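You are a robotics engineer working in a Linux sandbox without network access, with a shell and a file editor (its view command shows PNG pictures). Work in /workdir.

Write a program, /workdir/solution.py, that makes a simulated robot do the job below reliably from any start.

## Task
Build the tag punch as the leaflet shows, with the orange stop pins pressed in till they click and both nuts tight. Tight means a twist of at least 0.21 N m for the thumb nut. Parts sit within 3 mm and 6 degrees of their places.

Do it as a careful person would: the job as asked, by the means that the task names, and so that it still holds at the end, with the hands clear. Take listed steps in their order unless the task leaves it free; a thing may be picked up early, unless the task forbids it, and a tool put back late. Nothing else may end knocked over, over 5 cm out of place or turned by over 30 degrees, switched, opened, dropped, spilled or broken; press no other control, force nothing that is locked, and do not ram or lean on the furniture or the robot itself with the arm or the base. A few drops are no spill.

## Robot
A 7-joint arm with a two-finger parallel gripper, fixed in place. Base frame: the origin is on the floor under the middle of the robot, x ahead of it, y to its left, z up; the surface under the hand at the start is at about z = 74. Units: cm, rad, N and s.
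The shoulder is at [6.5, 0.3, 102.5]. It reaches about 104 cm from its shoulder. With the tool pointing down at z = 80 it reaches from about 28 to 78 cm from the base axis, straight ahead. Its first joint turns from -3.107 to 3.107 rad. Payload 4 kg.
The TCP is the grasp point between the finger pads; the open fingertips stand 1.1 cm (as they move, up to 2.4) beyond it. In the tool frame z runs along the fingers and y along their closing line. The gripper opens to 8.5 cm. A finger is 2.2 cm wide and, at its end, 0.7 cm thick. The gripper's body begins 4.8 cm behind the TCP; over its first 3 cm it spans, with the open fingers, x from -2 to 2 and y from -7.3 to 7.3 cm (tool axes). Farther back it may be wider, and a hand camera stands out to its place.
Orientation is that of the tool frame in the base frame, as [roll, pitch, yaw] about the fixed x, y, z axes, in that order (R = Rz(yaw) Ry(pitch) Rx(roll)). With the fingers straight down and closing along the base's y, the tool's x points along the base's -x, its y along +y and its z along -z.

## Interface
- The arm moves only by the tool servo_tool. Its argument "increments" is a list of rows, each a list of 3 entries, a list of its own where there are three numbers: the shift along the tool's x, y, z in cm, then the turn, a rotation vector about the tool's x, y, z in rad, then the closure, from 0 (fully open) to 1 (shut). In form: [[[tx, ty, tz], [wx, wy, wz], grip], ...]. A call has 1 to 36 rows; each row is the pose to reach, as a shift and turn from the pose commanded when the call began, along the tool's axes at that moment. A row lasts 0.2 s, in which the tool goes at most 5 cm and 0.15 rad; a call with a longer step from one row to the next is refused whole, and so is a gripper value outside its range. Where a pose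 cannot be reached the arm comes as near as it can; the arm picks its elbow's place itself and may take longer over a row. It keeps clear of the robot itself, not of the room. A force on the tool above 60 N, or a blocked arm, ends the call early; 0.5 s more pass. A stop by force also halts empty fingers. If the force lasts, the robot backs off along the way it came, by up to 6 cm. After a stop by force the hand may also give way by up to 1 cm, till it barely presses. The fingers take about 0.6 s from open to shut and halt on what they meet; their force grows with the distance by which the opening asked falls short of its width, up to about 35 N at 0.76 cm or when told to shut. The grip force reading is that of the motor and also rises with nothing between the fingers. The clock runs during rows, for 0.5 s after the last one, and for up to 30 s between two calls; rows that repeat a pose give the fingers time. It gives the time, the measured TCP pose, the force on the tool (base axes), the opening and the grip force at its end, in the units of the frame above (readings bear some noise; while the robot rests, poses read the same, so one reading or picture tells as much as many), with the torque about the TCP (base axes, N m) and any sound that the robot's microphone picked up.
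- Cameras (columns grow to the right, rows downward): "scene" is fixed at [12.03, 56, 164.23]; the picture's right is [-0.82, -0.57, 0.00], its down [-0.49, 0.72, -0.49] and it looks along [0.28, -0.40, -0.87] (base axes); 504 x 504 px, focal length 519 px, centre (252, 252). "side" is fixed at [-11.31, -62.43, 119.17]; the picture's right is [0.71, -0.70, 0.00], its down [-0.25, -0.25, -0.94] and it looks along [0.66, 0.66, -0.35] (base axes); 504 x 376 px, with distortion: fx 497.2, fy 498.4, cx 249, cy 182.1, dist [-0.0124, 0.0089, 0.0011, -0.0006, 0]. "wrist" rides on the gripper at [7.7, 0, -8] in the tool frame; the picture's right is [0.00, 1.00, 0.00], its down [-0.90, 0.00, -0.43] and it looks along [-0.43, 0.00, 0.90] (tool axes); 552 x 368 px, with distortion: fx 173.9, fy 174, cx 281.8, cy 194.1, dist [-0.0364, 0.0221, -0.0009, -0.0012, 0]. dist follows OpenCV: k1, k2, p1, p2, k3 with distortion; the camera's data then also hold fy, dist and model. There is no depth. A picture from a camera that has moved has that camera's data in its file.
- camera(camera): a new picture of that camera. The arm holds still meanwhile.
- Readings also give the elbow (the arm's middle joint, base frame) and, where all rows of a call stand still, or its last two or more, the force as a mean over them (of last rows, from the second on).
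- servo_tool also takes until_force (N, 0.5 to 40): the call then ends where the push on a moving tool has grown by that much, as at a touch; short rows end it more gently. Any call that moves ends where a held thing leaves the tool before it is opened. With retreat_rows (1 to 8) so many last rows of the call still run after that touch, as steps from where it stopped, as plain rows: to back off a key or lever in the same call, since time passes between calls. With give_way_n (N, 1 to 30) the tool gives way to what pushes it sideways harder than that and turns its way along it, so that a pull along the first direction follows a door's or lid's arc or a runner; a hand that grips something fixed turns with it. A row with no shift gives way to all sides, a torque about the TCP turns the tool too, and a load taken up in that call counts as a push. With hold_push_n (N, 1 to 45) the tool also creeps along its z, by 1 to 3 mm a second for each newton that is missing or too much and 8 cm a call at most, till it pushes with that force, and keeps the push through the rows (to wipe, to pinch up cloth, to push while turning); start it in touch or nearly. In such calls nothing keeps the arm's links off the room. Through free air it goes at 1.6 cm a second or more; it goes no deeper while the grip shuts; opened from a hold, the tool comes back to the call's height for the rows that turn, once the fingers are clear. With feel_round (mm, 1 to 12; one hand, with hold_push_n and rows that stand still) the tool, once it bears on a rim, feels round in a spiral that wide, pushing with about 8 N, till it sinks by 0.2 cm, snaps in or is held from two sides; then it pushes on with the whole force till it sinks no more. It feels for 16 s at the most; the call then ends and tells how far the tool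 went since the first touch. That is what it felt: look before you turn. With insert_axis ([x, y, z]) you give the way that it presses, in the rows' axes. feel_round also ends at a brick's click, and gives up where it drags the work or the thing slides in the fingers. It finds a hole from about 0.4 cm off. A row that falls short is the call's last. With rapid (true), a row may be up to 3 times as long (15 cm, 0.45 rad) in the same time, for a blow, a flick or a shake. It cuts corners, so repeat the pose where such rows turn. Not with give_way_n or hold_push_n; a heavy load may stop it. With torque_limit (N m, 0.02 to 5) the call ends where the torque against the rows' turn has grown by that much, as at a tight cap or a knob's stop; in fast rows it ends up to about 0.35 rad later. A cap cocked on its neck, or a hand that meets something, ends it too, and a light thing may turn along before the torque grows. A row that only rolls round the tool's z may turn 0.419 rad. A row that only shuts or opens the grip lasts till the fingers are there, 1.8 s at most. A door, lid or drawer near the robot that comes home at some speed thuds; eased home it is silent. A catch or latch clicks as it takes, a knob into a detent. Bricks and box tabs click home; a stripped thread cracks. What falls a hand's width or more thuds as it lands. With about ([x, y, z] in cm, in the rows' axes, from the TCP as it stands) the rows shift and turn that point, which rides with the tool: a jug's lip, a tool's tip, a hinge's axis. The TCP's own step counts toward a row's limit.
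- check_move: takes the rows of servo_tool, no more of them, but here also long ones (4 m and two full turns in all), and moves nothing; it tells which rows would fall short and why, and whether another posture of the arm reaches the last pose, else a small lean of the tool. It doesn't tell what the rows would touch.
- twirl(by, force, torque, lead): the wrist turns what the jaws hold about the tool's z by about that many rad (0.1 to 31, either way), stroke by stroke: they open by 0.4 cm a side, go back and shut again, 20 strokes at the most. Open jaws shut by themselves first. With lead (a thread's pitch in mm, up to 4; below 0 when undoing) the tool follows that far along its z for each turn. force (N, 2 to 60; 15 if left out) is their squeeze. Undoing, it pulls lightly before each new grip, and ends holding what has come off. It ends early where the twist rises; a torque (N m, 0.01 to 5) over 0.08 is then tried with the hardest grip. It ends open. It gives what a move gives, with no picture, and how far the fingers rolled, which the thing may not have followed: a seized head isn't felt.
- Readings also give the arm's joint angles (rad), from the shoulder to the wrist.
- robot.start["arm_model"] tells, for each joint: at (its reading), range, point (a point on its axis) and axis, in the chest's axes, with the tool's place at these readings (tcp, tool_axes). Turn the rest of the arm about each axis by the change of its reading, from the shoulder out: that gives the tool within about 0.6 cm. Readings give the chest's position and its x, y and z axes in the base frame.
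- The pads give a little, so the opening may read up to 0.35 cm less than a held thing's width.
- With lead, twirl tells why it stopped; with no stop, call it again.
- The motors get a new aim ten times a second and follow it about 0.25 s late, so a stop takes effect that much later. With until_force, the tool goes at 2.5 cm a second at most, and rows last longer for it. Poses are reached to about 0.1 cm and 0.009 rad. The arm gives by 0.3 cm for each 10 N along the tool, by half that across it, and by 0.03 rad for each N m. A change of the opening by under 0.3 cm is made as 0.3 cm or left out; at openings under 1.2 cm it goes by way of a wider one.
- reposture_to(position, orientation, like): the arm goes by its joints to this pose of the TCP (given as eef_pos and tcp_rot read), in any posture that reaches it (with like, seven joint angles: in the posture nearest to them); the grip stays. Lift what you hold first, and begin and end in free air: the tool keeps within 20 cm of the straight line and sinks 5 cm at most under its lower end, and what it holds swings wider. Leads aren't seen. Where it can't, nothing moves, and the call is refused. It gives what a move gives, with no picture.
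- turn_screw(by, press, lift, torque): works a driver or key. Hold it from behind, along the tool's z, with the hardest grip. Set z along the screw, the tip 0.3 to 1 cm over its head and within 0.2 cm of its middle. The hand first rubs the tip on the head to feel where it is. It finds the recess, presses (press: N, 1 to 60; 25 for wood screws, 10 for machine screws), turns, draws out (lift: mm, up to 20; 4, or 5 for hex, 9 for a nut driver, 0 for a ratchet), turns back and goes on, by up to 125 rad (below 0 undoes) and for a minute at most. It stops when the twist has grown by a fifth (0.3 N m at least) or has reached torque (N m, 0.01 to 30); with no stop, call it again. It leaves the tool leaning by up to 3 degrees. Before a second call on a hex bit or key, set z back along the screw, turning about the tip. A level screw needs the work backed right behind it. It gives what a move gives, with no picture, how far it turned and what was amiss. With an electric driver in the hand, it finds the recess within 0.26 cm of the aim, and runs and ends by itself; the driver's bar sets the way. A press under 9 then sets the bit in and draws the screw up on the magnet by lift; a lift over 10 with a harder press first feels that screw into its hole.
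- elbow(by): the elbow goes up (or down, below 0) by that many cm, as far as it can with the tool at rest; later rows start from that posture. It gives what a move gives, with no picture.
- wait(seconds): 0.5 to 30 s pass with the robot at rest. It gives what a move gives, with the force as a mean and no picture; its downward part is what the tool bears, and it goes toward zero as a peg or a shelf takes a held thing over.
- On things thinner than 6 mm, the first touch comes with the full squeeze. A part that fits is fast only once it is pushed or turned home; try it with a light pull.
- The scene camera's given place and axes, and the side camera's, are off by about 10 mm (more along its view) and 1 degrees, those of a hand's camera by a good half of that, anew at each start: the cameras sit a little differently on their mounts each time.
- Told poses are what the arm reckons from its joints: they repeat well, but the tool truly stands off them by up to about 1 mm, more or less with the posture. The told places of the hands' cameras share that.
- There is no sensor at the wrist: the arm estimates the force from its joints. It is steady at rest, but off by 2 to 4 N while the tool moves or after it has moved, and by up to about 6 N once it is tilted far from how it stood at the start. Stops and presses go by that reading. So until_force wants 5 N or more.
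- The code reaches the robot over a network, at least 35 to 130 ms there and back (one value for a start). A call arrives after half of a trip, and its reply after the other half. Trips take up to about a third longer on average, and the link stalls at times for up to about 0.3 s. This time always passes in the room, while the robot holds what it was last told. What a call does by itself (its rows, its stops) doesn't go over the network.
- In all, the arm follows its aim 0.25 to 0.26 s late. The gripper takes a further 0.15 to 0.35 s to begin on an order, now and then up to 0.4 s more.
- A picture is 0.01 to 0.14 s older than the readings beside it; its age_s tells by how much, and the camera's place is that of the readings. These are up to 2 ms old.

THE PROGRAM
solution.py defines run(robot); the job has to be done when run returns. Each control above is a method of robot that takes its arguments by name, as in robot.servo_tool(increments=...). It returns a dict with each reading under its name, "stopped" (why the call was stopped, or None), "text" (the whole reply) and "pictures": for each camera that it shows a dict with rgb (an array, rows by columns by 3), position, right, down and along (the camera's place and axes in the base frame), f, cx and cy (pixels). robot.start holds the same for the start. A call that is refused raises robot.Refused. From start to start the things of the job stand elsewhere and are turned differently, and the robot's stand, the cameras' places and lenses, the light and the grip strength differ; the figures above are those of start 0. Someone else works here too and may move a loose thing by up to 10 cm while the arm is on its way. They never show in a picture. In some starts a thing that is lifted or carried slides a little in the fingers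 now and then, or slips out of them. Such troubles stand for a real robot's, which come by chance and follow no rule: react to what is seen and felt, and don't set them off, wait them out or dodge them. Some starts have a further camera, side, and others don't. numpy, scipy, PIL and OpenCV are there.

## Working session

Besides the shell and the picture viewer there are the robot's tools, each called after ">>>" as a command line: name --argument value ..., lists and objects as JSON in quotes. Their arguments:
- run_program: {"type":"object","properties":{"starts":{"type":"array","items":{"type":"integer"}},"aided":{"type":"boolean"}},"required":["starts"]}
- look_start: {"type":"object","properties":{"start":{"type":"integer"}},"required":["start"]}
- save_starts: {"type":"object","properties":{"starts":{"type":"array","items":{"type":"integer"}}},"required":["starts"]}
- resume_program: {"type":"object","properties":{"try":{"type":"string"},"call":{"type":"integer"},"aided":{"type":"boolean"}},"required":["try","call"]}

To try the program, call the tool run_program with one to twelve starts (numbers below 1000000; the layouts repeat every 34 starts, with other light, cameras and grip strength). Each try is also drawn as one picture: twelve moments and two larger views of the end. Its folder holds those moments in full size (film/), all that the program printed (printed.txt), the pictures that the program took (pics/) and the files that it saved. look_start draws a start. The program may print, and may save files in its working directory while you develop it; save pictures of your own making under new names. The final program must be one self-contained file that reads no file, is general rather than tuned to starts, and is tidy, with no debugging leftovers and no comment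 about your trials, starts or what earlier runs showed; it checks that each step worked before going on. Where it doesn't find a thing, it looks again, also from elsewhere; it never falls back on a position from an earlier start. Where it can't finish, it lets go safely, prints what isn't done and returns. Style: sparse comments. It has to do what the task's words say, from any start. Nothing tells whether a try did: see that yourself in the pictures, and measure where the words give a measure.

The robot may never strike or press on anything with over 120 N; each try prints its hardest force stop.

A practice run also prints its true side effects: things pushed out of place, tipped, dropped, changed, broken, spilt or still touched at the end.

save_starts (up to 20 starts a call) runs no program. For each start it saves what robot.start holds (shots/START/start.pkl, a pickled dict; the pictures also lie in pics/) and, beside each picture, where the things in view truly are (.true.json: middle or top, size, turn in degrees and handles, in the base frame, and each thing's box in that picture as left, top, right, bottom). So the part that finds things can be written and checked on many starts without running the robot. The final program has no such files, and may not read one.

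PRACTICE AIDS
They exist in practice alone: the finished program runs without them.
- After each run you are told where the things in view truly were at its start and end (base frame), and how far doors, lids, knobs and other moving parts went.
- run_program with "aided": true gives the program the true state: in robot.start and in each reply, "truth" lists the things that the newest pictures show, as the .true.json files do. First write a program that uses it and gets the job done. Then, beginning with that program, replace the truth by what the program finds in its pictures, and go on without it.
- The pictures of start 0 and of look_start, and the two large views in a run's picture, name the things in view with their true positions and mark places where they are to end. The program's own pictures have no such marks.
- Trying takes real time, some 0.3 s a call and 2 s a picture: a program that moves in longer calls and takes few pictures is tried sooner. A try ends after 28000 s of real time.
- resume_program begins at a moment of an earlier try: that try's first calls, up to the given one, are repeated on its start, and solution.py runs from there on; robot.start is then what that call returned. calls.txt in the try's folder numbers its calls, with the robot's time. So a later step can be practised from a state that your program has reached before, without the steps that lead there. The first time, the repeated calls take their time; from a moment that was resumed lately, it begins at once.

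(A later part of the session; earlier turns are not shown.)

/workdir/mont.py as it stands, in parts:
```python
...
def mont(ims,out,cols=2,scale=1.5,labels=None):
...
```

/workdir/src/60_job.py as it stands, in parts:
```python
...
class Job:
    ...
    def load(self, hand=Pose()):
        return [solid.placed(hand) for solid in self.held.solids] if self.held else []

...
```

```bash
cd /workdir && cat src/45_bench.py src/50_room.py
```

```text
# ---------------------------------------------------------------- what stands on the table

FIXED = 1e-3
WIDE = (8, 6, 4, 3, 2, 1.5, 1.5)
ROLLING = [FIXED, 0.3, 0.3, 0.1, FIXED, FIXED]


def solids_of(things):
    return [solid for thing in things for solid in thing.solids]


def settle(kind, pose, views, others):
    """Fits a part that rests near this pose. A plate may lie aslant."""
    if kind.round:
        return fit(kind, pose, views, [0.3, 0.3, 0.01, FIXED, FIXED, FIXED], others, (2, 1.5, 1.5))
    best = fit(kind, pose, views, [0.5, 0.5, 0.05, FIXED, FIXED, 0.04], others, WIDE[2:])
    if kind.stand and 0.2 < best[1] < (0.75 if kind.plain else 0.97):
        for roll, pitch in [(roll, pitch) for roll in (0, -0.3, 0.3) for pitch in (0, -0.09, 0.09)]:
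            guess = level((*best[0].p[:2], TABLE + 0.6), best[0].yaw) * Pose(R=turn([roll, pitch, 0]))
            tried = fit(kind, guess, views, [0.5, 0.5, 0.6, 0.2, 0.06, 0.04], others, WIDE[1:])
            if tried[1] > best[1] + 0.02:
                best = tried
            if best[1] > 0.97:
                break
    return best


def fit_leaflet(guesses, views):
    best = guesses[0], 0.0
    for guess in guesses:
        best = max(best, fit(LEAFLET, guess, views, [1, 0.5, 0.5, 0.02, FIXED, 0.03], (), WIDE), key=lambda entry: entry[1])
        if best[1] > 0.75:
            break
    note("leaflet %.2f" % best[1], best[0].p.round(1), round(best[0].yaw, 2))  #D
    return Thing(LEAFLET, best[0])


def attitudes(kind, yaw):
    """The ways in which a part may have come to rest."""
    if not kind.round:
        return [turn(yaw * UP) @ turn([roll, pitch, 0])
                for roll in (0, -0.3, 0.3, -0.6, 0.6) for pitch in (0, -0.1, 0.1, -0.2, 0.2)]
    rings = ((0, 1), (0.45, 6), (1.0, 8), (1.5, 10)) if kind.reversible else ((0, 1), (0.3, 5), (1.45, 16), (1.9, 8), (np.pi, 1))
    return [turn(2 * np.pi * k / count * UP) @ turn([0, tilt, 0]) for tilt, count in rings for k in range(count)]


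def plain_rest(kind, pose):
    """The upright pose, or the one lying on the bare table, that a round part's pose is close to, and its slack."""
    x, y, z = middle = pose.at(kind.centre)
    axis = pose.R[:, 2]
    if axis[2] > 0.95:
        on_table = z - kind.centre[2] < TABLE + 0.25
        yield Pose((x, y, TABLE) if on_table else middle - kind.centre), [0.3, 0.3, FIXED if on_table else 0.2] + [FIXED] * 3
    elif abs(axis[2]) < 0.35 and z < TABLE + kind.width / 2 + 0.7:
        yield kind.lying(np.arctan2(axis[1], axis[0])).moved((x, y, TABLE)), ROLLING


def tumble(kind, guesses, views, others):
    """Fits a part freely from each of these guesses; gives the best pose, and how well it is borne out."""
    free = [0.5, 0.5, 0.5] + ([0.4, 0.4, FIXED] if kind.round else [0.2, 0.08, 0.05])

    def tried(pose, slack, reaches=(3, 2, 1.5, 1.5)):
        pose, support = fit(kind, pose, views, slack, others, reaches, kind.centre)
        sunk = TABLE - min(solid.placed(pose).skin(0.5)[:, 2].min() for solid in kind.solids)
        return support * min(1.0, 0.4 + likeness(kind, pose, views, others)) - max(sunk - 0.15, 0), pose

    first = sorted((tried(pose, free, (5, 3) if kind.round else WIDE[:4]) for pose in guesses), key=score_of)[::-1]
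    support, pose = max((tried(pose, free) for _, pose in first[:5]), key=score_of)
    if kind.reversible and pose.R[2, 2] < 0:
        pose = pose * kind.flip
    if kind is PIN:
        support, pose = max((support, pose), tried(pose * kind.flip, free), key=score_of)
    # Where it fits nearly as well, a round part is taken to stand upright, or to lie on the bare table.
    starts = [pose] + [guess for guess in guesses if kind in (PIN, PUNCH) and guess.tilt > 1.3]
    plain = [tried(*rest) for start in starts if kind.round for rest in plain_rest(kind, start)]
    if plain:
        plain_support, plain_pose = max(plain, key=score_of)
        if plain_support > support - (0.15 if kind in (PIN, PUNCH) else 0.08) or pose.R[2, 2] > 0.998:
            return max(support, plain_support), plain_pose
    return support, pose


def right_way_round(pin, views, others):
    """A pin's outline is much the same end for end; its bright shank tells."""
    this, other = (likeness(SHANK, pose, views, others + [PIN.body.placed(pose)]) for pose in (pin, pin * PIN.flip))
    note("shank %.2f %.2f" % (this, other), end="")  #D
    return pin * PIN.flip if other > this + 0.15 else pin


def in_the_open(punch, views):
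    """Whether the table shows on both sides of a lying punch's shank."""
    shank, across = punch.at(np.outer(np.arange(0.5, 3.5, 0.5), UP)), 0.7 * unit(np.cross(punch.R[:, 2], UP))
    return all(np.mean([view.shade(view.project(side)[None], "green") for view in views]) > 0.6
               for side in (shank + across, shank - across))


class Bench:
    def __init__(self):
        self.base = self.leaflet = self.outline = None
        self.loose, self.fitted, self.clutter, self.bare = [], [], np.zeros((0, 3)), []

    def stack(self, base=None):
        return [Thing(part.kind, (base or self.base.pose) * part.pose) for part in self.fitted]

    def things(self, but=None):
        return [thing for thing in [self.base, self.leaflet, *self.stack(), *self.loose] if thing is not but]

    def screens(self, near, but=None):
        """The solids that may hide a part at this place."""
        return solids_of(thing for thing in self.things(but) if apart(thing.middle, near) < 22)

    def obstacles(self, but=None):
        """What the hand has to keep clear of; not the part that it is to take, nor the rack right under that."""
        floor = lowest(but.kind.solids, but.pose) + 0.2 if but else TABLE
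        return Obstacles(self.things(but), self.clutter[self.clutter[:, 2] > floor] + 0.2 * UP)

    def lay_out(self, views):
        """Finds the table top, the leaflet and the base; at first the base also serves to calibrate the camera."""
        plan = Plan(views, (35, 10), 85, 0.5)
        self.outline, leaflets = plan.table(), plan.leaflets()
        plan = Plan(views, (35, 10), 85, 0.5, Thing(LEAFLET, leaflets[0]).solids)
        guesses = [level(pose.at(BASE.centre * (1, 1, 0)), pose.yaw + flip) * Pose(BASE.centre * (-1, -1, 0))
                   for _, pose in plan.peaks(BASE, Pose(), plan.mask(self.outline), 5) for flip in (0, np.pi)]
        if self.base:
            guesses = [self.base.pose] + [pose for pose in guesses if apart(pose.p, self.base.pose.p) < 16
                                          and angle_between(pose, self.base.pose) < np.pi / 2]
        camera = views[0].camera
        mount, found = camera.mount, []
        for guess in guesses:
            camera.mount = mount
            found.append((*fit(BASE, guess, views, [0.5, 0.5, 0.01, FIXED, FIXED, 0.03], solids_of(self.stack(guess)),
                               WIDE, calibrate=not self.base), camera.mount))
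        pose, support, camera.mount = max(found, key=lambda entry: entry[1])
        note("base", [round(entry[1], 2) for entry in found], pose.p, round(pose.yaw, 3))  #D
        if support < (0.5 if self.base else 0.55):
            camera.mount = mount
            raise Setback("the base is not to be seen")
        self.base = Thing(BASE, level((*pose.p[:2], TABLE), pose.yaw))
        self.leaflet = fit_leaflet(leaflets, views)

    def take_stock(self, views, kinds):
        """Finds these loose parts where they stand as laid out, the large ones first, and what else lies about."""
        self.loose, self.outline = [], Plan(views, (35, 10), 85, 0.5).table()
        self.leaflet = fit_leaflet([self.leaflet.pose], views)
        coarse, fine = (Plan(views, self.base.pose.p, 64, step, self.leaflet.solids) for step in (0.4, 0.25))
        self.bare = coarse.bare_places(self.outline)
        kinds = [BLOCK, STAND] + kinds
        for kind in sorted(dict.fromkeys(kinds), key=lambda kind: kind.round):
            plan, count = fine if kind.round else coarse, kinds.count(kind)
            holders = [thing for thing in self.loose if thing.kind is HOLDERS.get(kind)]
            allowed = plan.mask(self.outline) & ~plan.under([thing for thing in [self.base, *self.loose] if thing not in holders], 0.3)
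            guesses = plan.peaks(kind, Pose(kind.stand * UP), allowed, count + (7 if kind.round else 2 if kind.stand else 3))
            guesses += [(0.3, Pose(holder.pose.at((x, 0, kind.stand)))) for holder in holders for x in NESTS[holder.kind]]
            found = []
            for match, pose in guesses:
                if match > (0.25 if kind.round else 0.18):
                    pose, support = settle(kind, pose, views, self.screens(pose.p))
                    if kind.round or likeness(kind, pose, views, self.screens(pose.p)) > 0.2:
                        found.append((support + 0.4 * match, pose, support))
            found = distinct(kind, sorted(found, key=score_of, reverse=True))
            note("  ", kind.name, *["%.2f/%.2f" % (entry[2], (entry[0] - entry[2]) / 0.4) for entry in found[:count + 1]], end=";")  #D
            self.loose += [Thing(kind, pose) for _, pose, support in found[:count] if support > 0.55]
        self.clutter = np.zeros((0, 3))
        for colour, height in (("wood", 1.2), ("red", 2.4), ("blue", 2.4)):
            shown = (coarse.layer(colour, height)[0] > 0.5) & coarse.mask(self.outline) & ~coarse.under(self.things(), 0.5)
            shown = cv2.morphologyEx(shown.astype(np.uint8), cv2.MORPH_OPEN, np.ones((2, 2))) > 0
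            self.clutter = np.vstack([self.clutter, coarse.cells[shown] + height * UP])
        note("clutter", len(self.clutter))  #D

    def patches(self, kind, views, near, span, step, count):
        """Maps what lies about near, without the known things of a part's colour, and finds patches like that part."""
        alike = [thing for thing in self.things() if thing.kind.colour in (kind.colour, "white")
                 or (thing.kind is BASE and kind.colour == "grey")]
        studs = [stud.placed(self.base.pose) for stud in STUDS if kind.colour == "grey"]
        covers = solids_of(thing for thing in self.stack() if thing.kind.colour != kind.colour)
        plan = Plan(views, near, span, step, solids_of(alike) + studs, covers)
        x, y, _ = np.moveaxis(level(self.leaflet.pose.p, self.leaflet.pose.yaw).local(plan.cells), -1, 0)
        easel = (np.abs(x) < 22.5) & (y > 0)
        return plan.patches(kind, plan.mask(self.outline) & ~easel, plan.under([self.base], 0.5), count)

    def leads(self, kind, views, near):
        """Places where a missing part may lie, the likeliest first."""
        patches = self.patches(kind, views, near, *((48, 0.25, 20) if kind.round else (60, 0.5, 2)))
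        found = [(score, pose.at(kind.centre)) for score, pose in patches]
        found.sort(key=lambda entry: apart(entry[1], near) / 80 - entry[0])
        note("leads", *["%.2f%s" % (score, place.round(1)) for score, place in found[:6]])  #D
        return [place for _, place in found]

    def borne(self, thing):
        """Whether a part in this pose would rest on something, and not lie within anything."""
        skin = np.vstack([solid.skin(0.4) for solid in thing.solids])
        others = self.screens(thing.middle)
        blocks = [solid for solid in others if not (solid.round and thing.kind.holes and solid.half[0] < 0.65)]
        gaps = np.min([skin[:, 2] - TABLE] + [solid.distance(skin) for solid in others], 0)
        props = skin[gaps < 0.35, :2].astype(np.float32)
        steady = len(props) > 0 and cv2.pointPolygonTest(cv2.convexHull(props), thing.middle[:2].tolist(), True) > -1.5
        on_clutter = skin[:, 2].min() < TABLE + 2.9 and thing.solids[0].distance(self.clutter).min(initial=9) < 1.5
        return (steady or on_clutter) and all(solid.distance(thing.middle) > 0 for solid in blocks)

    def posts_through(self, thing):
        """The middles of those of a part's holes that have a post in them."""
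        holes = [thing.pose.at((x, y, thing.kind.centre[2])) for x, y, _ in thing.kind.holes]
        return [hole for hole in holes for x in POSTS
                if apart(hole, self.base.pose.at((x, 0, 0))) < 0.6 and hole[2] < TABLE + STUD_TOP + 0.3]

    def crowding(self, things):
        """The other loose parts that lie close to these."""
        return [other for other in self.loose if other.kind not in (things[0].kind, BLOCK, STAND)
                and any(other.solids[0].distance(thing.middle) < 5 for thing in things)]

    def make_out(self, kind, views, place):
        """Looks for a part near place, in whatever attitude, and takes it into stock; tells whether it is there."""
        others, starts, found = self.screens(place), [], []
        for match, patch in self.patches(kind, views, place, *((8, 0.15, 3) if kind.round else (22, 0.4, 1))):
            if patch.tilt > 1:
                starts.append((match, [patch * Pose(shift * UP) for shift in (0, -0.5, 0.5, -1, 1)]))
            else:
                middle = patch.at(kind.centre)
                starts.append((match, [Pose(middle, axes) * Pose(-kind.centre) for axes in attitudes(kind, patch.yaw)]))
        if not kind.round and apart(place, self.base.middle) < 12:
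            starts.append((0.0, [self.base.pose.raised(z) for z in np.arange(BASE_TOP, STUD_TOP + 0.5, 0.6)]))
        for match, guesses in starts:
            support, pose = tumble(kind, guesses, views, others)
            if kind is PIN:
                pose = right_way_round(pose, views, others)
            thing, evidence = Thing(kind, pose, tuple(views)), support + 0.5 * match
            note("   made out %.2f" % match, guesses[0].at(kind.centre).round(1), "-> %.2f" % support, thing.middle.round(2), pose.R[:, 2].round(2), self.borne(thing))  #D
            shown = sum(len(view.edges(kind, pose, others)[0]) for view in views)
            clear = support > 0.6 or evidence > (0.66 if thing.faint and in_the_open(pose, views) else 0.85)
            if shown > 40 and clear and self.borne(thing):
                found.append((evidence, thing))
        if found:
            thing = max(found, key=score_of)[1]
            for view in views: snap(view, kind, thing.pose, others)  #D
            self.loose.append(thing)
            self.clutter = self.clutter[thing.solids[0].distance(self.clutter) > 0.5]
        return bool(found)

    def sighted(self, seat, views, z):
        """The height at which a part is seen at its seat, where it should stand at z; None if it is not there."""
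        kind, base = seat.kind, self.base.pose
        others = solids_of(thing for thing in [self.base, *self.stack()] if thing.kind is not NUT)
        slack = [0.02, 0.02, 0.3, FIXED, FIXED if kind.round else 0.03, 0.003]
        found = fit(kind, base * seat.pose(z), views, slack, others)
        if found[1] < 0.8:
            tried = [fit(kind, base * seat.pose(guess), views, slack, others)
                     for guess in np.arange(z - 0.8, seat.gates[0] + 0.5, 0.4)]
            found = max([found] + tried, key=lambda entry: entry[1] - 0.12 * (entry is not found))
        pose, support = found
        shade = likeness(kind, pose, views, others)
        note("seen[%.2f %.2f %s]" % (support, shade, (base.local(pose.p) - (seat.x, seat.y, z)).round(2)), end=" ")  #D
        snap(views[0], kind, pose, others)  #D
        return base.local(pose.p)[2] if support > max(0.35, 0.68 - 0.5 * shade) and pose.tilt < 0.03 else None

    def filled(self, seat, views):
        """Whether a part is seen in this seat. A pin counts even if it still has to be pressed home."""
        proud = 0.3 * (seat.kind is PIN)
        z = self.sighted(seat, views, seat.z + proud)
        return z is not None and abs(z - seat.z - proud) < 0.27 + proud

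    def refit(self, thing, views):
        """Corrects a loose part's pose by close pictures; tells whether the part still shows there."""
        kind, others, pose = thing.kind, self.screens(thing.middle, thing), thing.pose
        slack = [0.3, 0.3, 0.005, FIXED, FIXED, FIXED if kind.round else 0.03]
        if thing.rolling:
            slack = ROLLING
        elif thing.fallen:
            slack[2] = 0.3
        elif kind is HEAD_PLATE or (not kind.round and (pose.tilt > 0.02 or thing.views)):
            slack[2:5] = 0.2, 0.1, 0.03
        if not thing.fallen:
            pose = align(kind, pose, views, (0.5, 0.5, 0), others)
        pose, support = fit(kind, pose, views + list(thing.views if thing.fallen else ()), slack, others, pivot=kind.centre)
        note("[%.2f %s]" % (support, (pose.p - thing.pose.p).round(2)), end=" ")  #D
        snap(views[-1], kind, pose, others)  #D
        newest = views[-1:] if len(views[-1].edges(kind, pose, others)[0]) > 20 else views
        support = fit(kind, pose, newest, [0.05, 0.05] + [FIXED] * 4, others, (1.5,))[1]
        # In the hand's shadow a dark part shows hardly any edges, and a shiny one loses its colour.
        if support < (0.25 if thing.faint else 0.42) and likeness(kind, pose, newest, others) < 0.6:
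            return False
        thing.pose = pose
        return True

    def refit_base(self, views, load=(), calibrate=False):
        """Corrects the base's pose. One picture may show little of it, so a large shift has to fit much better."""
        others = [Solid(solid.frame, solid.half + 0.2, solid.round)
                  for solid in self.screens(self.base.middle, self.base) + list(load)]
        loose = [0.2, 0.2, 0.003, 1e-4, 1e-4, 0.02]
        slack = loose if len(views) > 1 else [0.05, 0.05, 0.003, 1e-4, 1e-4, 0.002]
        pose, support = fit(BASE, self.base.pose, views, slack, others, calibrate=calibrate)
        if support < 0.6:
            shifted = fit(BASE, self.base.pose, views, loose, others, WIDE[1:])
            if shifted[1] > max(support + 0.2, 0.7):
                pose, support = shifted
        note("base[%.2f %s %.3f]" % (support, self.base.pose.local(pose.p)[:2].round(2), wrap(pose.yaw - self.base.pose.yaw)), end=" ")  #D
        if support < 0.45:
            raise Setback("the base is not where it was seen")
        self.base.pose = pose


# ---------------------------------------------------------------- keeping clear

class Obstacles:
    """What the hand has to keep clear of, as a cloud of points."""

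    def __init__(self, things, clutter):
        solids = [(solid, {LEAFLET: 1.2, STAND: 0.25}.get(thing.kind, 0.6)) for thing in things for solid in thing.solids]
        solids += [(stud.placed(thing.pose), 0.6) for thing in things if thing.kind is BASE for stud in STUDS]
        self.points = np.vstack([clutter] + [solid.skin(spacing) for solid, spacing in solids])

    def room(self, hand, opening, load=()):
        """The least gap around the hand. The fingertips may come close to what lies under them."""
        fingers = [solid.placed(Pose((0, 0, -0.4))) for solid in finger_solids(opening)[1:]]
        body = finger_solids(opening)[:1] + HAND_BODY
        local = hand.local(self.points)
        local = local[(np.abs(local[:, :2]) < 14).all(1) & (local[:, 2] < 10) & (local[:, 2] > -38)]
        least = 3.0
        for solids, spare in ((fingers, 0.0), (body, 0.2), (load, 0.0)):
            for solid in solids:
                least = min(least, lowest([solid], hand) - TABLE + 0.6 - 6 * spare,
                            solid.distance(local).min(initial=9) - spare)
        return least

    def least_room(self, hands, opening, load=(), enough=0.0):
        least = 3.0
        for hand in hands:
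            least = min(least, self.room(hand, opening, load))
            if least < enough:
                break
        return least
```

```bash
cd /workdir && python3 - <<'E'
import pickle,cv2,numpy as np,mont
s=pickle.load(open('runs/035_start90/snaps.pkl','rb'))
mont.mont(s[-5:],'/workdir/v/o.png',5,1.7)
import glob
fs=sorted(glob.glob('runs/035_start90/pics/*_wrist.png'))[-6:]
ims=[cv2.imread(f) for f in fs]
cv2.imwrite('v/p.png',np.vstack([np.hstack(ims[:3]),np.hstack(ims[3:])]))
print(fs)
E
```

```text
['runs/035_start90/pics/527_wrist.png', 'runs/035_start90/pics/531_wrist.png', 'runs/035_start90/pics/533_wrist.png', 'runs/035_start90/pics/536_wrist.png', 'runs/035_start90/pics/540_wrist.png', 'runs/035_start90/pics/551_wrist.png']
```

View /workdir/v/o.png

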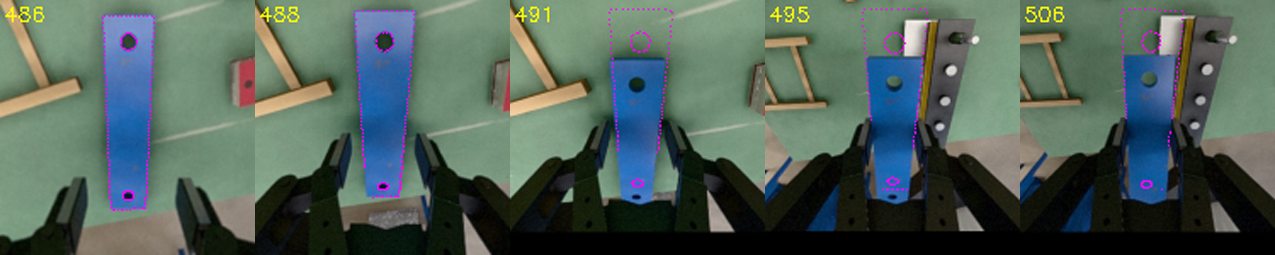

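View /workdir/v/p.png

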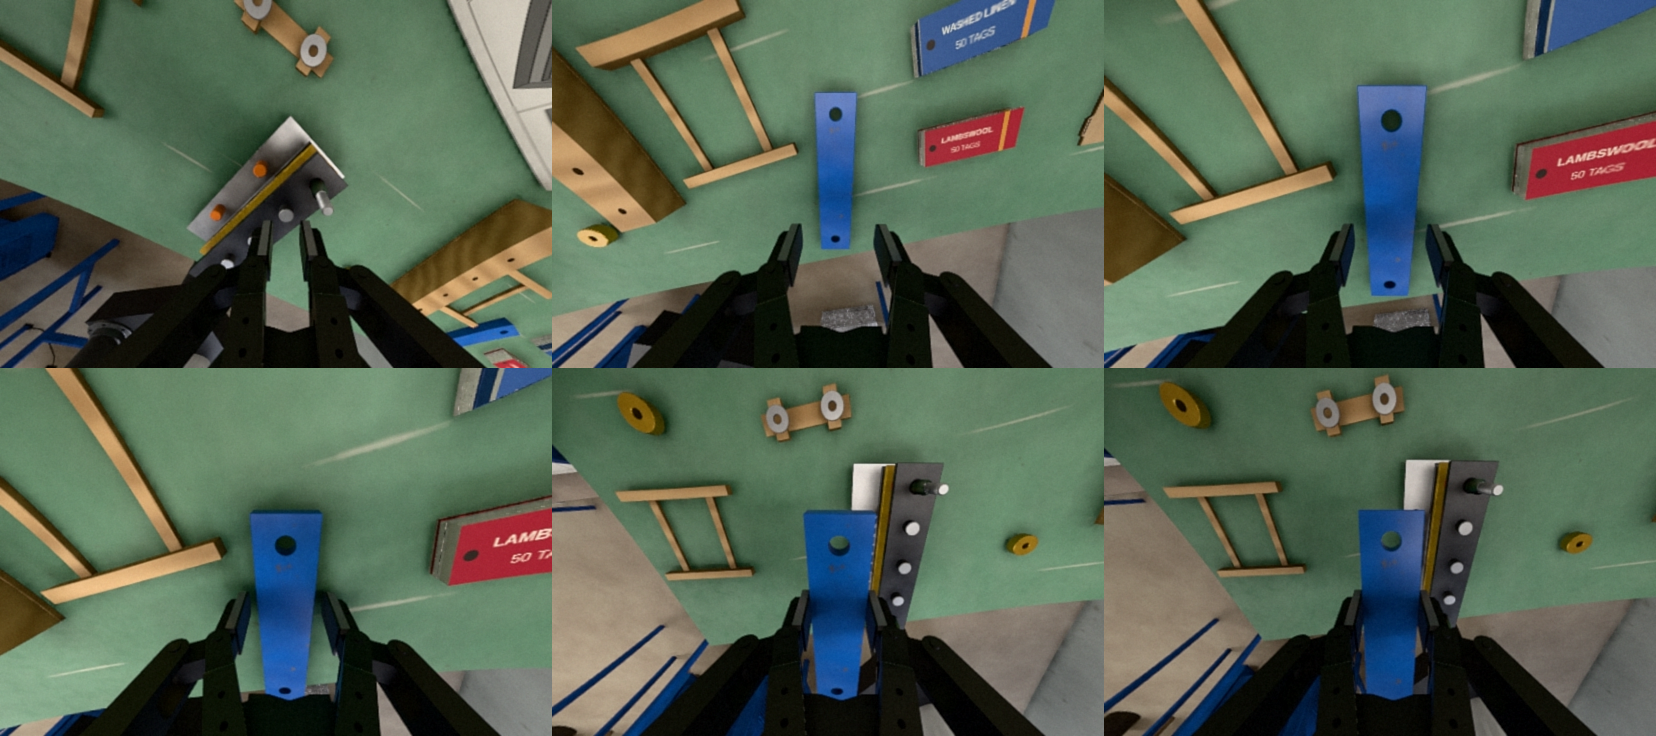

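```bash
cd /workdir && cut -c1-420 runs/035_start50/log.txt | grep -v "made out" | head -60; cat t55.py tp.py
```

```text
recover t0 #0 base [0.58, 0.4, 0.39, 0.38, 0.27, 0.3, 0.29, 0.28, 0.18, 0.19] [50.357 -1.088 74.007] 2.975
leaflet 0.69 [68.2 -0.2 74.7] -1.48
base[0.55 [-0.26  0.05] -0.001] mount [-0.39  -0.287  0.352] [0.005 0.006 0.007]
leaflet 0.55 [68.4 -0.1 74.6] -1.48
   pin block 0.68/0.31;   washer stand 0.77/0.31;   die plate 0.64/0.88 0.50/0.52;   stripper plate 0.58/0.36 0.15/0.27;   punch plate 0.85/0.51 0.18/0.49;   head plate 0.88/0.59 0.44/0.49;   die button 0.76/0.79 0.76/0.77 0.74/0.83 0.48/0.42;   stop pin 0.71/0.41 0.63/0.30 0.22/0.30;   spacer collar 0.82/0.94 0.77/0.91 0.39/0.65;   rubber spring 0.92/0.88 0.87/0.83 0.37/0.54;   hole punch 0.92/0.78 0.92/0.74 0.72/0.

die button t54 #31 at [32.7  9.1 74. ] lean 0.0/0.0 along 0.0 gap 0.70 twist -0.1 [0.87 [ 0.16  0.01 -0.  ]] [0.81 [ 0.03  0.01 -0.  ]] [0.79 [ 0.03  0.   -0.  ]] open 1.61 held [ 0.    0.   -0.01]
  spin 3.40 twist 0.1 hold[0.31 [-0.06  0.08  0.  ] [ 0.01  -0.001 -0.   ] | 0.39 [-0.18  0.08 -0.08] 0.19] base[0.66 [-0.12 -0.01] 0.005] base[0.68 [ 0.01 -0.02] 0.003] (-0.3 0.2 -2.9 F-1)->1.59 F[ 1. -2.  0.] seen[0.82 1.00 [ 0.01 -0.03 -0.04]] 
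die button t98 #53 at [34.4 16.8 74. ] lean 0.0/0.0 along 0.0 gap 0.70 twist -0.0 [0.85 [ 0.13  0.01 -0.  ]] [0.86 [ 0.02  0.01 -0.  ]] [0.76 [ 0.03  0.03 -0.  ]] open 1.61 held [ 0.    0.   -0.06]
  spin 4.19 twist 0.9 hold[0.40 [-0.08  0.07  0.  ] [ 0.005  0.006 -0.   ] | 0.47 [-0.18  0.06 -0.05] 0.19] base[0.61 [ 0.07 -0.01] -0.002] base[0.70 [ 0.   -0.03] -0.000] (-0.1 -0.5 -3.0 F-1)->1.63 F[-0. -3. -1.] seen[0.69 1.00 [ 0.    0.01 -0.11]] 
die button t127 #75 at [ 35.  -21.1  74. ] lean 0.0/0.0 along 0.0 gap 0.70 twist 0.1 [0.87 [ 0.12 -0.11  0.  ]] [0.85 [ 0.04 -0.01 -0.  ]] [0.82 [ 0.02 -0.   -0.  ]] open 1.61 held [0.01 0.   0.  ]
  spin 3.40 twist 0.1 hold[0.39 [-0.06  0.07  0.  ] [ 0.003 -0.003  0.   ] | 0.44 [0.15 0.08 0.22] -0.16] base[0.60 [-0.05  0.05] -0.000] base[0.69 [ 0.03 -0.01] 0.000] (0.5 0.3 -3.5 F-1)->1.58 F[ 2. -1. -0.] seen[0.79 1.00 [-0.    0.01 -0.27]] 
  SETBACK #97 the die button is not seen in its seat []

recover t157 #97 base [0.51, 0.5] [50.593 -1.199 74.013] 2.973
leaflet 0.76 [68.5 -0.2 74.3] -1.48
base[0.52 [-0.03 -0.01] 0.003] mount [-0.39  -0.287  0.352] [0.005 0.006 0.007]
seen[0.74 0.99 [-0.07 -0.02 -0.32]] leaflet 0.76 [68.5 -0.2 74.3] -1.48
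   pin block;   washer stand 0.78/0.35 0.36/0.26;   die plate 0.55/0.88 0.52/0.36;   stripper plate 0.51/0.37 0.46/0.32;   punch plate 0.87/0.59 0.36/0.47;   head plate 0.87/0.71 0.43/0.32;   die button 0.46/0.48 0.42/0.53;   stop pin 0.67/0.33 0.18/0.27 0.16/0.31;   spacer collar 0.78/0.89 0.59/0.67 0.44/0.62;   rubber spring 0.91/0.85 0.82/0.83 0.38/0.55;   hole punch 0.95/0.59 0.86/0.79 0.73/0.62 0.28/0.51;   wash

die button t208 #127 leads 0.48[46.4 -0.5 76.4] 0.46[42.9  0.3 81.9] 0.65[47.1 26.  75.9] 0.65[42.9 26.3 75.9] 0.61[38.9 26.5 75.9] 0.59[23.9 16.5 78.4]

  search at [46.6 -0.5 81.3] #128

  search at [47.1 26.  75.9] #136

  search at [42.9 26.3 75.9] #144

  search at [38.9 26.5 75.9] #152

  search at [23.9 16.5 78.4] #160

  search at [ 24.1 -15.7  75.9] #168

  search at [22.6 22.  78.9] #176

  search at [ 50.1 -36.7  74.9] #184

  SETBACK #193 a die button is nowhere to be seen []

recover t353 #193 unwind [-0.387, 0.798, 0.922, 0.709, -0.627, 1.819, -2.239]
base [0.55, 0.54] [50.574 -1.164 74.01 ] 2.973
leaflet 0.72 [68.5 -0.2 74.3] -1.48
base[0.55 [-0.05  0.02] 0.002] mount [-0.39  -0.287  0.352] [0.005 0.006 0.007]
seen[0.66 0.93 [-0.06  0.   -0.25]] leaflet 0.73 [68.5 -0.2 74.3] -1.48
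   pin block;   washer stand 0.75/0.30 0.35/0.24;   die plate 0.53/0.88 0.48/0.43;   stripper plate 0.37/0.33;   punch plate 0.89/0.62 0.27/0.47;   head plate 0.83/0.33 0.35/0.25;   stop pin 0.68/0.37 0.15/0.25 0.00/0.30;   spacer collar 0.86/0.95 0.67/0.88 0.48/0.46;   rubber spring 0.89/0.87 0.85/0.84 0.15/0.26;   hole punch 0.89/0.75 0.88/0.78 0.65/0.65 0.28/0.66;   washer 0.62/0.82 0.55/0.85 0.24/0.48;   thumb nu

stop pin t418 #226 at [ 41.7 -14.7  77.6] lean 0.0/0.0 along 0.0 gap 0.70 twist 0.1 [0.67 [ 0.11 -0.08 -0.  ]] [0.64 [ 0.09  0.01 -0.  ]] [0.61 [ 0.04  0.   -0.  ]] open 1.35 held [ 0.01  0.   -0.01]
  spin 4.45 twist 1.3 hold[0.52 [ 0.02  0.04 -0.  ] [0.009 0.008 0.   ] | 0.81 [-0.08  0.04 -0.14] 0.04] SLID base[0.67 [-0.08 -0.01] 0.002] base[0.69 [-0.01 -0.  ] 0.001] <0.02 -0.01 -0.31 F[-0. -1.  2.]><-0.00 -0.02 -0.41 F[-1.  0.  5.]><-0.00 -0.02 -0.46 F[-2. -0.  8.]><-0.00 0.00 -0.56 F[-3.  0. 12.]>{#248 heard: snap} <0.01 0.00 -0.81 F[-4.  0. 10.]>(0.1 -0.3 -8.1 F12)seen[0.68 0.93 [-0.01  0.01 -0.34]] 
stop pin t468 #252 base [0.56, 0.54] [50.622 -1.144 73.995] 2.976
leaflet 0.58 [68.5 -0.2 74.4] -1.48
base[0.56 [-0.02  0.06] 0.001] mount [-0.39  -0.287  0.352] [0.005 0.006 0.007]
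leaflet 0.58 [68.5 -0.2 74.3] -1.48
   pin block;   washer stand 0.75/0.34;   die plate 0.56/0.86 0.41/0.46;   stripper plate 0.39/0.26;   punch plate 0.84/0.58 0.18/0.48;   head plate 0.88/0.51 0.25/0.31;   stop pin 0.22/0.26 0.19/0.27;   spacer collar 0.81/0.92 0.76/0.89 0.44/0.64;   rubber spring 0.88/0.87 0.79/0.82 0.27/0.31;   hole punch 0.89/0.90 0.85/0.89 0.72/0.63 0.31/0.73;   washer 0.71/0.80 0.55/0.83 0.24/0.43;   thumb nut 0.81/0.62 0.59/0.4
leads 0.46[53.9 -5.3 79.7] 0.30[53.1 -4.5 77.7] 0.32[54.9 -6.  75.2] 0.37[28.9  5.2 76.7] 0.36[27.1 -3.  75.2] 0.30[32.1  1.7 79.2]

  search at [53.9 -5.3 79.7] #283

  search at [28.9  5.2 76.7] #291
from t39 import *
run=sys.argv[1]
f,st=load_run(run); ns=[int(x) for x in sys.argv[2:]] or sorted(st)[:6]
ims=[np.asarray(f.reply(n-1)['pictures']['wrist']['rgb'])[...,::-1].copy() for n in ns]
show(ims,3,labels=[str(n) for n in ns])
import sys,pickle,numpy as np
st,tape=__import__('replay').load_tape(sys.argv[1])
for i in range(int(sys.argv[2])-1,int(sys.argv[3])):
    n,k,r=tape[i]
    if isinstance(r,tuple): print(i+1,n,r); continue
    if n=='camera': print(i+1,'camera'); continue
    o={a:(len(b) if a=='increments' else b) for a,b in k.items() if a!='camera'}
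    print(i+1,n[:6],o.get('increments',''),'U' if 'until_force' in o else '','t%.1f'%r['t'],r['eef_pos'],'F',np.round(r['wrist_force'],1).tolist(),'op',r['opening'],'gf',r['gripper_force'],(r['stopped'] or '')[:50],*[l for l in r['text'].split('\n') if l.startswith('heard')])
```

```bash
cd /workdir && cat src/40_plan.py; cat t69.py; ls runs/*/tape.pkl
```

```text
# ---------------------------------------------------------------- finding things by colour

HUES = {"green": (195, 250, 0.04), "yellow": (254, 298, 0.08), "wood": (298, 323, 0.07),
        "orange": (318, 345, 0.11), "red": (343, 375, 0.14), "blue": (100, 165, 0.10)}


def ramp(value, low, high):
    return np.clip((value - low) / (high - low), 0, 1)


def colour_layers(light):
    """How much each pixel is of each colour. The green table top serves as the reference."""
    red, green, blue = light.transpose(2, 0, 1)
    mat = (green > 1.35 * red) & (green > 1.2 * blue) & (green > 0.04)
    reference = np.median(light[mat], 0) if mat.mean() > 0.01 else np.array([0.16, 0.3, 0.19])
    # A bright exposure flattens the highlights, and so shifts their hue; they are drawn out again.
    light = light * (1 + 1.5 * max(reference[1] - 0.42, 0) * ramp(light, 0.55, 1) ** 2)
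    red, green, blue = (((light + 0.002) / reference * (0.52, 1, 0.63)) ** (1 / 2.2)).transpose(2, 0, 1)
    total = red + green + blue
    a, b = (red - green) / total, (blue - green) / total
    hue, strength = np.degrees(np.arctan2(b, a)), np.hypot(a, b)
    layers = {name: ((hue - low) % 360 < high - low) * ramp(strength, 0.7 * least, 1.3 * least)
              for name, (low, high, least) in HUES.items()}
    layers["grey"] = ramp(strength, 0.075, 0.04) * ramp(total, 1.8, 2.3)
    layers["other"] = 1 - layers["green"]
    layers["timber"] = layers["wood"] + 0.5 * layers["yellow"]
    layers["white"] = ramp(strength, 0.06, 0.04) * ramp(total, 2.6, 3.2)
    layers["black"] = ramp(strength, 0.2, 0.14) * ramp(total + 5 * np.minimum(strength, 0.08), 2.45, 1.85)
    return {name: np.round(255 * layer).astype(np.uint8) for name, layer in layers.items()}


def distinct(kind, found):
    """Of these finds, each a score and a pose, those that are not in the place of an earlier one."""
    kept = []
    for entry in found:
        if all(apart(entry[1].at(kind.centre), other[1].at(kind.centre)) > 0.6 * kind.width for other in kept):
            kept.append(entry)
    return kept


class Plan:
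    """Pictures laid over one another, as maps of a level above the table."""

    def __init__(self, views, middle, span, step, screens=(), covers=()):
        self.step = step
        steps = np.arange(-span, span, step)
        self.cells = np.stack(np.meshgrid(middle[0] + steps, middle[1] + steps, [TABLE]), -1)[:, :, 0]
        self.views = [(view, view.clear_of(screens, covers)) for view in views]

    def layer(self, colour, height):
        """The share of the pictures that show this colour at each place, and the places that are seen at all."""
        total, weights = np.zeros((2, *self.cells.shape[:2]), np.float32)
        coarse = cv2.resize(self.cells, None, fx=0.25, fy=0.25) + height * UP
        for view, clear in self.views:
            sight = view.eye.p - coarse
            sharp = (sight[..., 2] / np.linalg.norm(sight, axis=2) ** 2) ** 2
            pixels, sharp = (cv2.resize(x.astype(np.float32), total.shape[::-1]) for x in (view.project(coarse), sharp))
            weight = sample(clear, pixels) * sharp
            total += weight * view.shade(pixels, colour)
            weights += weight
        return total / np.maximum(weights, 1e-9), (weights > 1e-6).astype(np.float32)

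    def stencil(self, solids, reach):
        """The distance of nearby cells from the outline of these solids, seen from above."""
        n = int(reach / self.step)
        grid = np.stack(np.meshgrid(*[np.arange(-n, n + 1) * self.step] * 2, [0.0]), -1)[:, :, 0]
        return np.min([solid.distance(grid + solid.frame.p[2] * UP) for solid in solids], 0)

    def table(self):
        """The outline of the green top. Things on it may cut it into pieces, so gaps are bridged."""
        green = cv2.morphologyEx((self.layer("green", 0)[0] > 0.5).astype(np.uint8), cv2.MORPH_OPEN, np.ones((5, 5)))
        green = cv2.morphologyEx(green, cv2.MORPH_CLOSE, np.ones((31, 31)))
        count, labels, stats, _ = cv2.connectedComponentsWithStats(green)
        if count < 2:
            raise Setback("the table is not in view")
        return cv2.convexHull(self.cells[labels == 1 + np.argmax(stats[1:, cv2.CC_STAT_AREA])][:, :2].astype(np.float32))

    def mask(self, outline):
        out = np.zeros(self.cells.shape[:2], np.uint8)
        cv2.fillConvexPoly(out, np.round((outline - self.cells[0, 0, :2]) / self.step).astype(np.int32), 1)
        return cv2.dilate(out, np.ones((int(1.5 / self.step) | 1,) * 2)) > 0

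    def bare_places(self, outline):
        """Places on the table, each with its distance from the nearest thing or edge."""
        green = cv2.blur(self.layer("green", 0.3)[0], (3, 3))
        free = cv2.distanceTransform(((green > 0.6) & self.mask(outline)).astype(np.uint8), cv2.DIST_L2, 5) * self.step
        return [(place, room) for place, room in zip(self.cells[::8, ::8].reshape(-1, 3), free[::8, ::8].ravel()) if room > 4]

    def under(self, things, margin):
        out = np.zeros(self.cells.shape[:2], bool)
        for thing in things:
            for solid in thing.solids if thing.kind is not LEAFLET else ():
                column, row = (solid.frame.p - self.cells[0, 0])[:2] / self.step
                n = (np.linalg.norm(solid.half) + margin) / self.step + 2
                near = np.s_[max(int(row - n), 0):max(int(row + n), 0), max(int(column - n), 0):max(int(column + n), 0)]
                out[near] |= solid.distance(self.cells[near] + (solid.frame.p[2] - TABLE) * UP) < margin
        return out

    def match(self, kind, rest):
        """Scores each place for a part that lies like rest, at its best yaw: its colour inside the outline, none around."""
        lying = rest.tilt > 1
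        colour, seen = self.layer(kind.colour, rest.at(kind.centre)[2] + (0 if kind.plain or lying else kind.body.half[2]))
        colour += 0.5 * (1 - seen)
        best, yaws = np.full(colour.shape, -1.0), np.zeros(colour.shape)
        for yaw in np.arange(0, 2 * np.pi, 0.13) if lying else [0.0] if kind.round else np.arange(0, np.pi, 0.065):
            solids = [solid.placed(level((0, 0, 0), yaw) * rest) for solid in kind.solids]
            gap = self.stencil(solids, kind.body.half[0] + kind.body.half[1] + (3 if kind.round else 1))
            inside, around = gap < 0, (gap > 0.25) & (gap < 1.1)
            score = cv2.filter2D(colour, -1, (inside / inside.sum() - around / around.sum()).astype(np.float32))
            yaws[score > best] = yaw
            best = np.maximum(best, score)
        return best, yaws

    def peaks(self, kind, rest, allowed, count):
        """The best matching poses among the allowed places, with their scores."""
        score, yaws = self.match(kind, rest)
        score, found = np.where(allowed, score, -1), []
        for _ in range(count):
            at = np.unravel_index(np.argmax(score), score.shape)
            pose = level(self.cells[at], yaws[at]) * rest
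            found.append((float(score[at]), pose))
            score[self.under([Thing(kind, pose)], kind.width / 2 + 0.5)] = -1
        return found

    def patches(self, kind, low, high, count):
        """Where patches of a part's colour and size are, the clearest first. The masks say where to look."""
        rests = [Pose(z * UP) for z in np.arange(-1 if kind is PIN else 0, 13.6, 0.5 if kind.round else 1.0)]
        if kind is PUNCH:
            rests = [Pose(z * UP) for z in np.arange(-3, 7.6, 0.5)]
            rests += [kind.lying().moved((1.9, 0, z)) for z in (0, 0.6, 1.2, 2.2, 4.4, 7.8)]
        found = []
        for rest in rests:
            allowed = low if rest.at(kind.centre)[2] < 6.3 else high
            if allowed.any():
                found += self.peaks(kind, rest, allowed, count)
        found.sort(key=lambda entry: -entry[0] - 0.15 * entry[1].tilt)
        return distinct(kind, [entry for entry in found if entry[0] > 0.12])[:count]

    def leaflets(self):
        """Likely poses of the white card that leans back from a line on the table."""
        slope = Pose(R=turn([1.05, 0, 0]))
        rows = [(y, self.layer("white", slope.at((0, y, 0))[2])[0]) for y in (0.8, 8, 16, 24)]
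        rows.append((-1.5, self.layer("other", 0)[0]))
        n, across = int(30 / self.step), np.arange(-24.5, 25)
        found = []
        for yaw in np.arange(0, 2 * np.pi, 0.06):
            score = 0
            for y, layer in rows:
                kernel = np.zeros((2 * n + 1, 2 * n + 1), np.float32)
                points = level((0, 0, 0), yaw).at([(x, y * (0.5 if y > 0 else 1), 0) for x in across])
                column, row = np.round(points[:, :2] / self.step).astype(int).T + n
                np.add.at(kernel, (row, column), np.where(np.abs(across) < 21, 1 / 42, -1 / 8) if y > 0 else -2 / 50)
                score += cv2.filter2D(layer, -1, kernel, borderType=cv2.BORDER_CONSTANT)
            at = np.unravel_index(np.argmax(score), score.shape)
            found.append((score[at], level(self.cells[at] + 0.5 * UP, yaw) * slope))
        return [pose for _, pose in sorted(found, key=lambda entry: -entry[0])[:12]]
# first surveys replayed (optionally brightened): stock vs the recorded one
from t39 import *
import sys,re
TARGET=float(os.environ.get('G',0))
def bright(p,k):
    p=dict(p); x=(np.asarray(p['rgb'],np.float32)/255)**2.2*k; p['rgb']=np.round(255*np.clip(x,0,1)**(1/2.2)).astype(np.uint8); return p
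def one(run):
    log=[]; xt.note=lambda *a,**k:log.append(' '.join(map(str,a)))
    f,st=load_run(run); ns=sorted(st)[:14]
    cam=fake_camera(f.start); cam.hands=[Pose(*st[ns[-1]]['to_hand'])]
    P=[f.reply(n-1)['pictures']['wrist'] for n in ns]
    l=(np.asarray(P[7]['rgb'],np.float32)/255)**2.2; r,g,b=l.transpose(2,0,1); G=np.median(g[(g>1.35*r)&(g>1.2*b)&(g>.04)])
    k=max(1,TARGET/G)
    V=[View(bright(p,k),cam,8.5) for p in P]; close=[v for v in V[10:] if v.hand.p[2]<100]; V=V[:10]
    b=Bench(); out='%s G %.2f '%(run,G*k)
    try:
        b.lay_out(V); b.refit_base(V+close,calibrate=True); b.take_stock(V,[s.kind for s in SEATS])
    except Setback as e: xt._cache.clear(); return out+str(e)+' '+log[0]
    T=true_things(int(run.split('start')[1])); out+=log[0][:22]
    if apart(T[0].pose.p,b.base.pose.p)>.5: out+=' BASE OFF'
    for kind in [BLOCK,STAND]+list(dict.fromkeys(s.kind for s in SEATS)):
        have=[t for t in b.loose if t.kind is kind]; want=sum(s.kind is kind for s in SEATS) or 1
        true=[t for t in T if t.kind is kind]
        bad=sum(min([apart(t.middle,u.middle) for u in have],default=9)>.6 for t in true)
        l=next(x for x in log if re.match(kind.name+r'( \d|$)',x.strip())); sc=re.findall(r'([\d.]+)/([\d.]+)',l)[:want]
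        if len(have)<want or bad or any(float(a)<.65 or float(m)<.33 for a,m in sc): out+=' |%s%s'%(l.strip(),' BAD' if len(have)<want or bad else '')
    out+=' L '+' '.join('%.2f'%likeness(t.kind,t.pose,V,b.screens(t.middle,t)) for t in b.loose if not t.kind.round)
    xt._cache.clear()
    return out
if __name__=='__main__':
    import t66
    R=t66.runs(); S=[int(x) for x in sys.argv[1:]] or sorted(R)
    with Pool(2) as p:
        for l in p.imap(one,[R[s] for s in S]): print(l,flush=True)
runs/020_start1/tape.pkl
runs/020_start3/tape.pkl
runs/021_start11/tape.pkl
runs/021_start5/tape.pkl
runs/021_start9/tape.pkl
runs/022_start18/tape.pkl
runs/024_start10/tape.pkl
runs/024_start22/tape.pkl
runs/024_start24/tape.pkl
runs/024_start27/tape.pkl
runs/024_start28/tape.pkl
runs/024_start29/tape.pkl
runs/024_start30/tape.pkl
runs/024_start31/tape.pkl
runs/024_start32/tape.pkl
runs/024_start33/tape.pkl
runs/024_start8/tape.pkl
runs/025_start37/tape.pkl
runs/025_start41/tape.pkl
runs/025_start56/tape.pkl
runs/026_start50/tape.pkl
runs/033_start79/tape.pkl
runs/033_start82/tape.pkl
runs/033_start83/tape.pkl
runs/034_start86/tape.pkl
runs/034_start91/tape.pkl
runs/035_start50/tape.pkl
runs/035_start75/tape.pkl
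runs/035_start88/tape.pkl
runs/035_start90/tape.pkl
```

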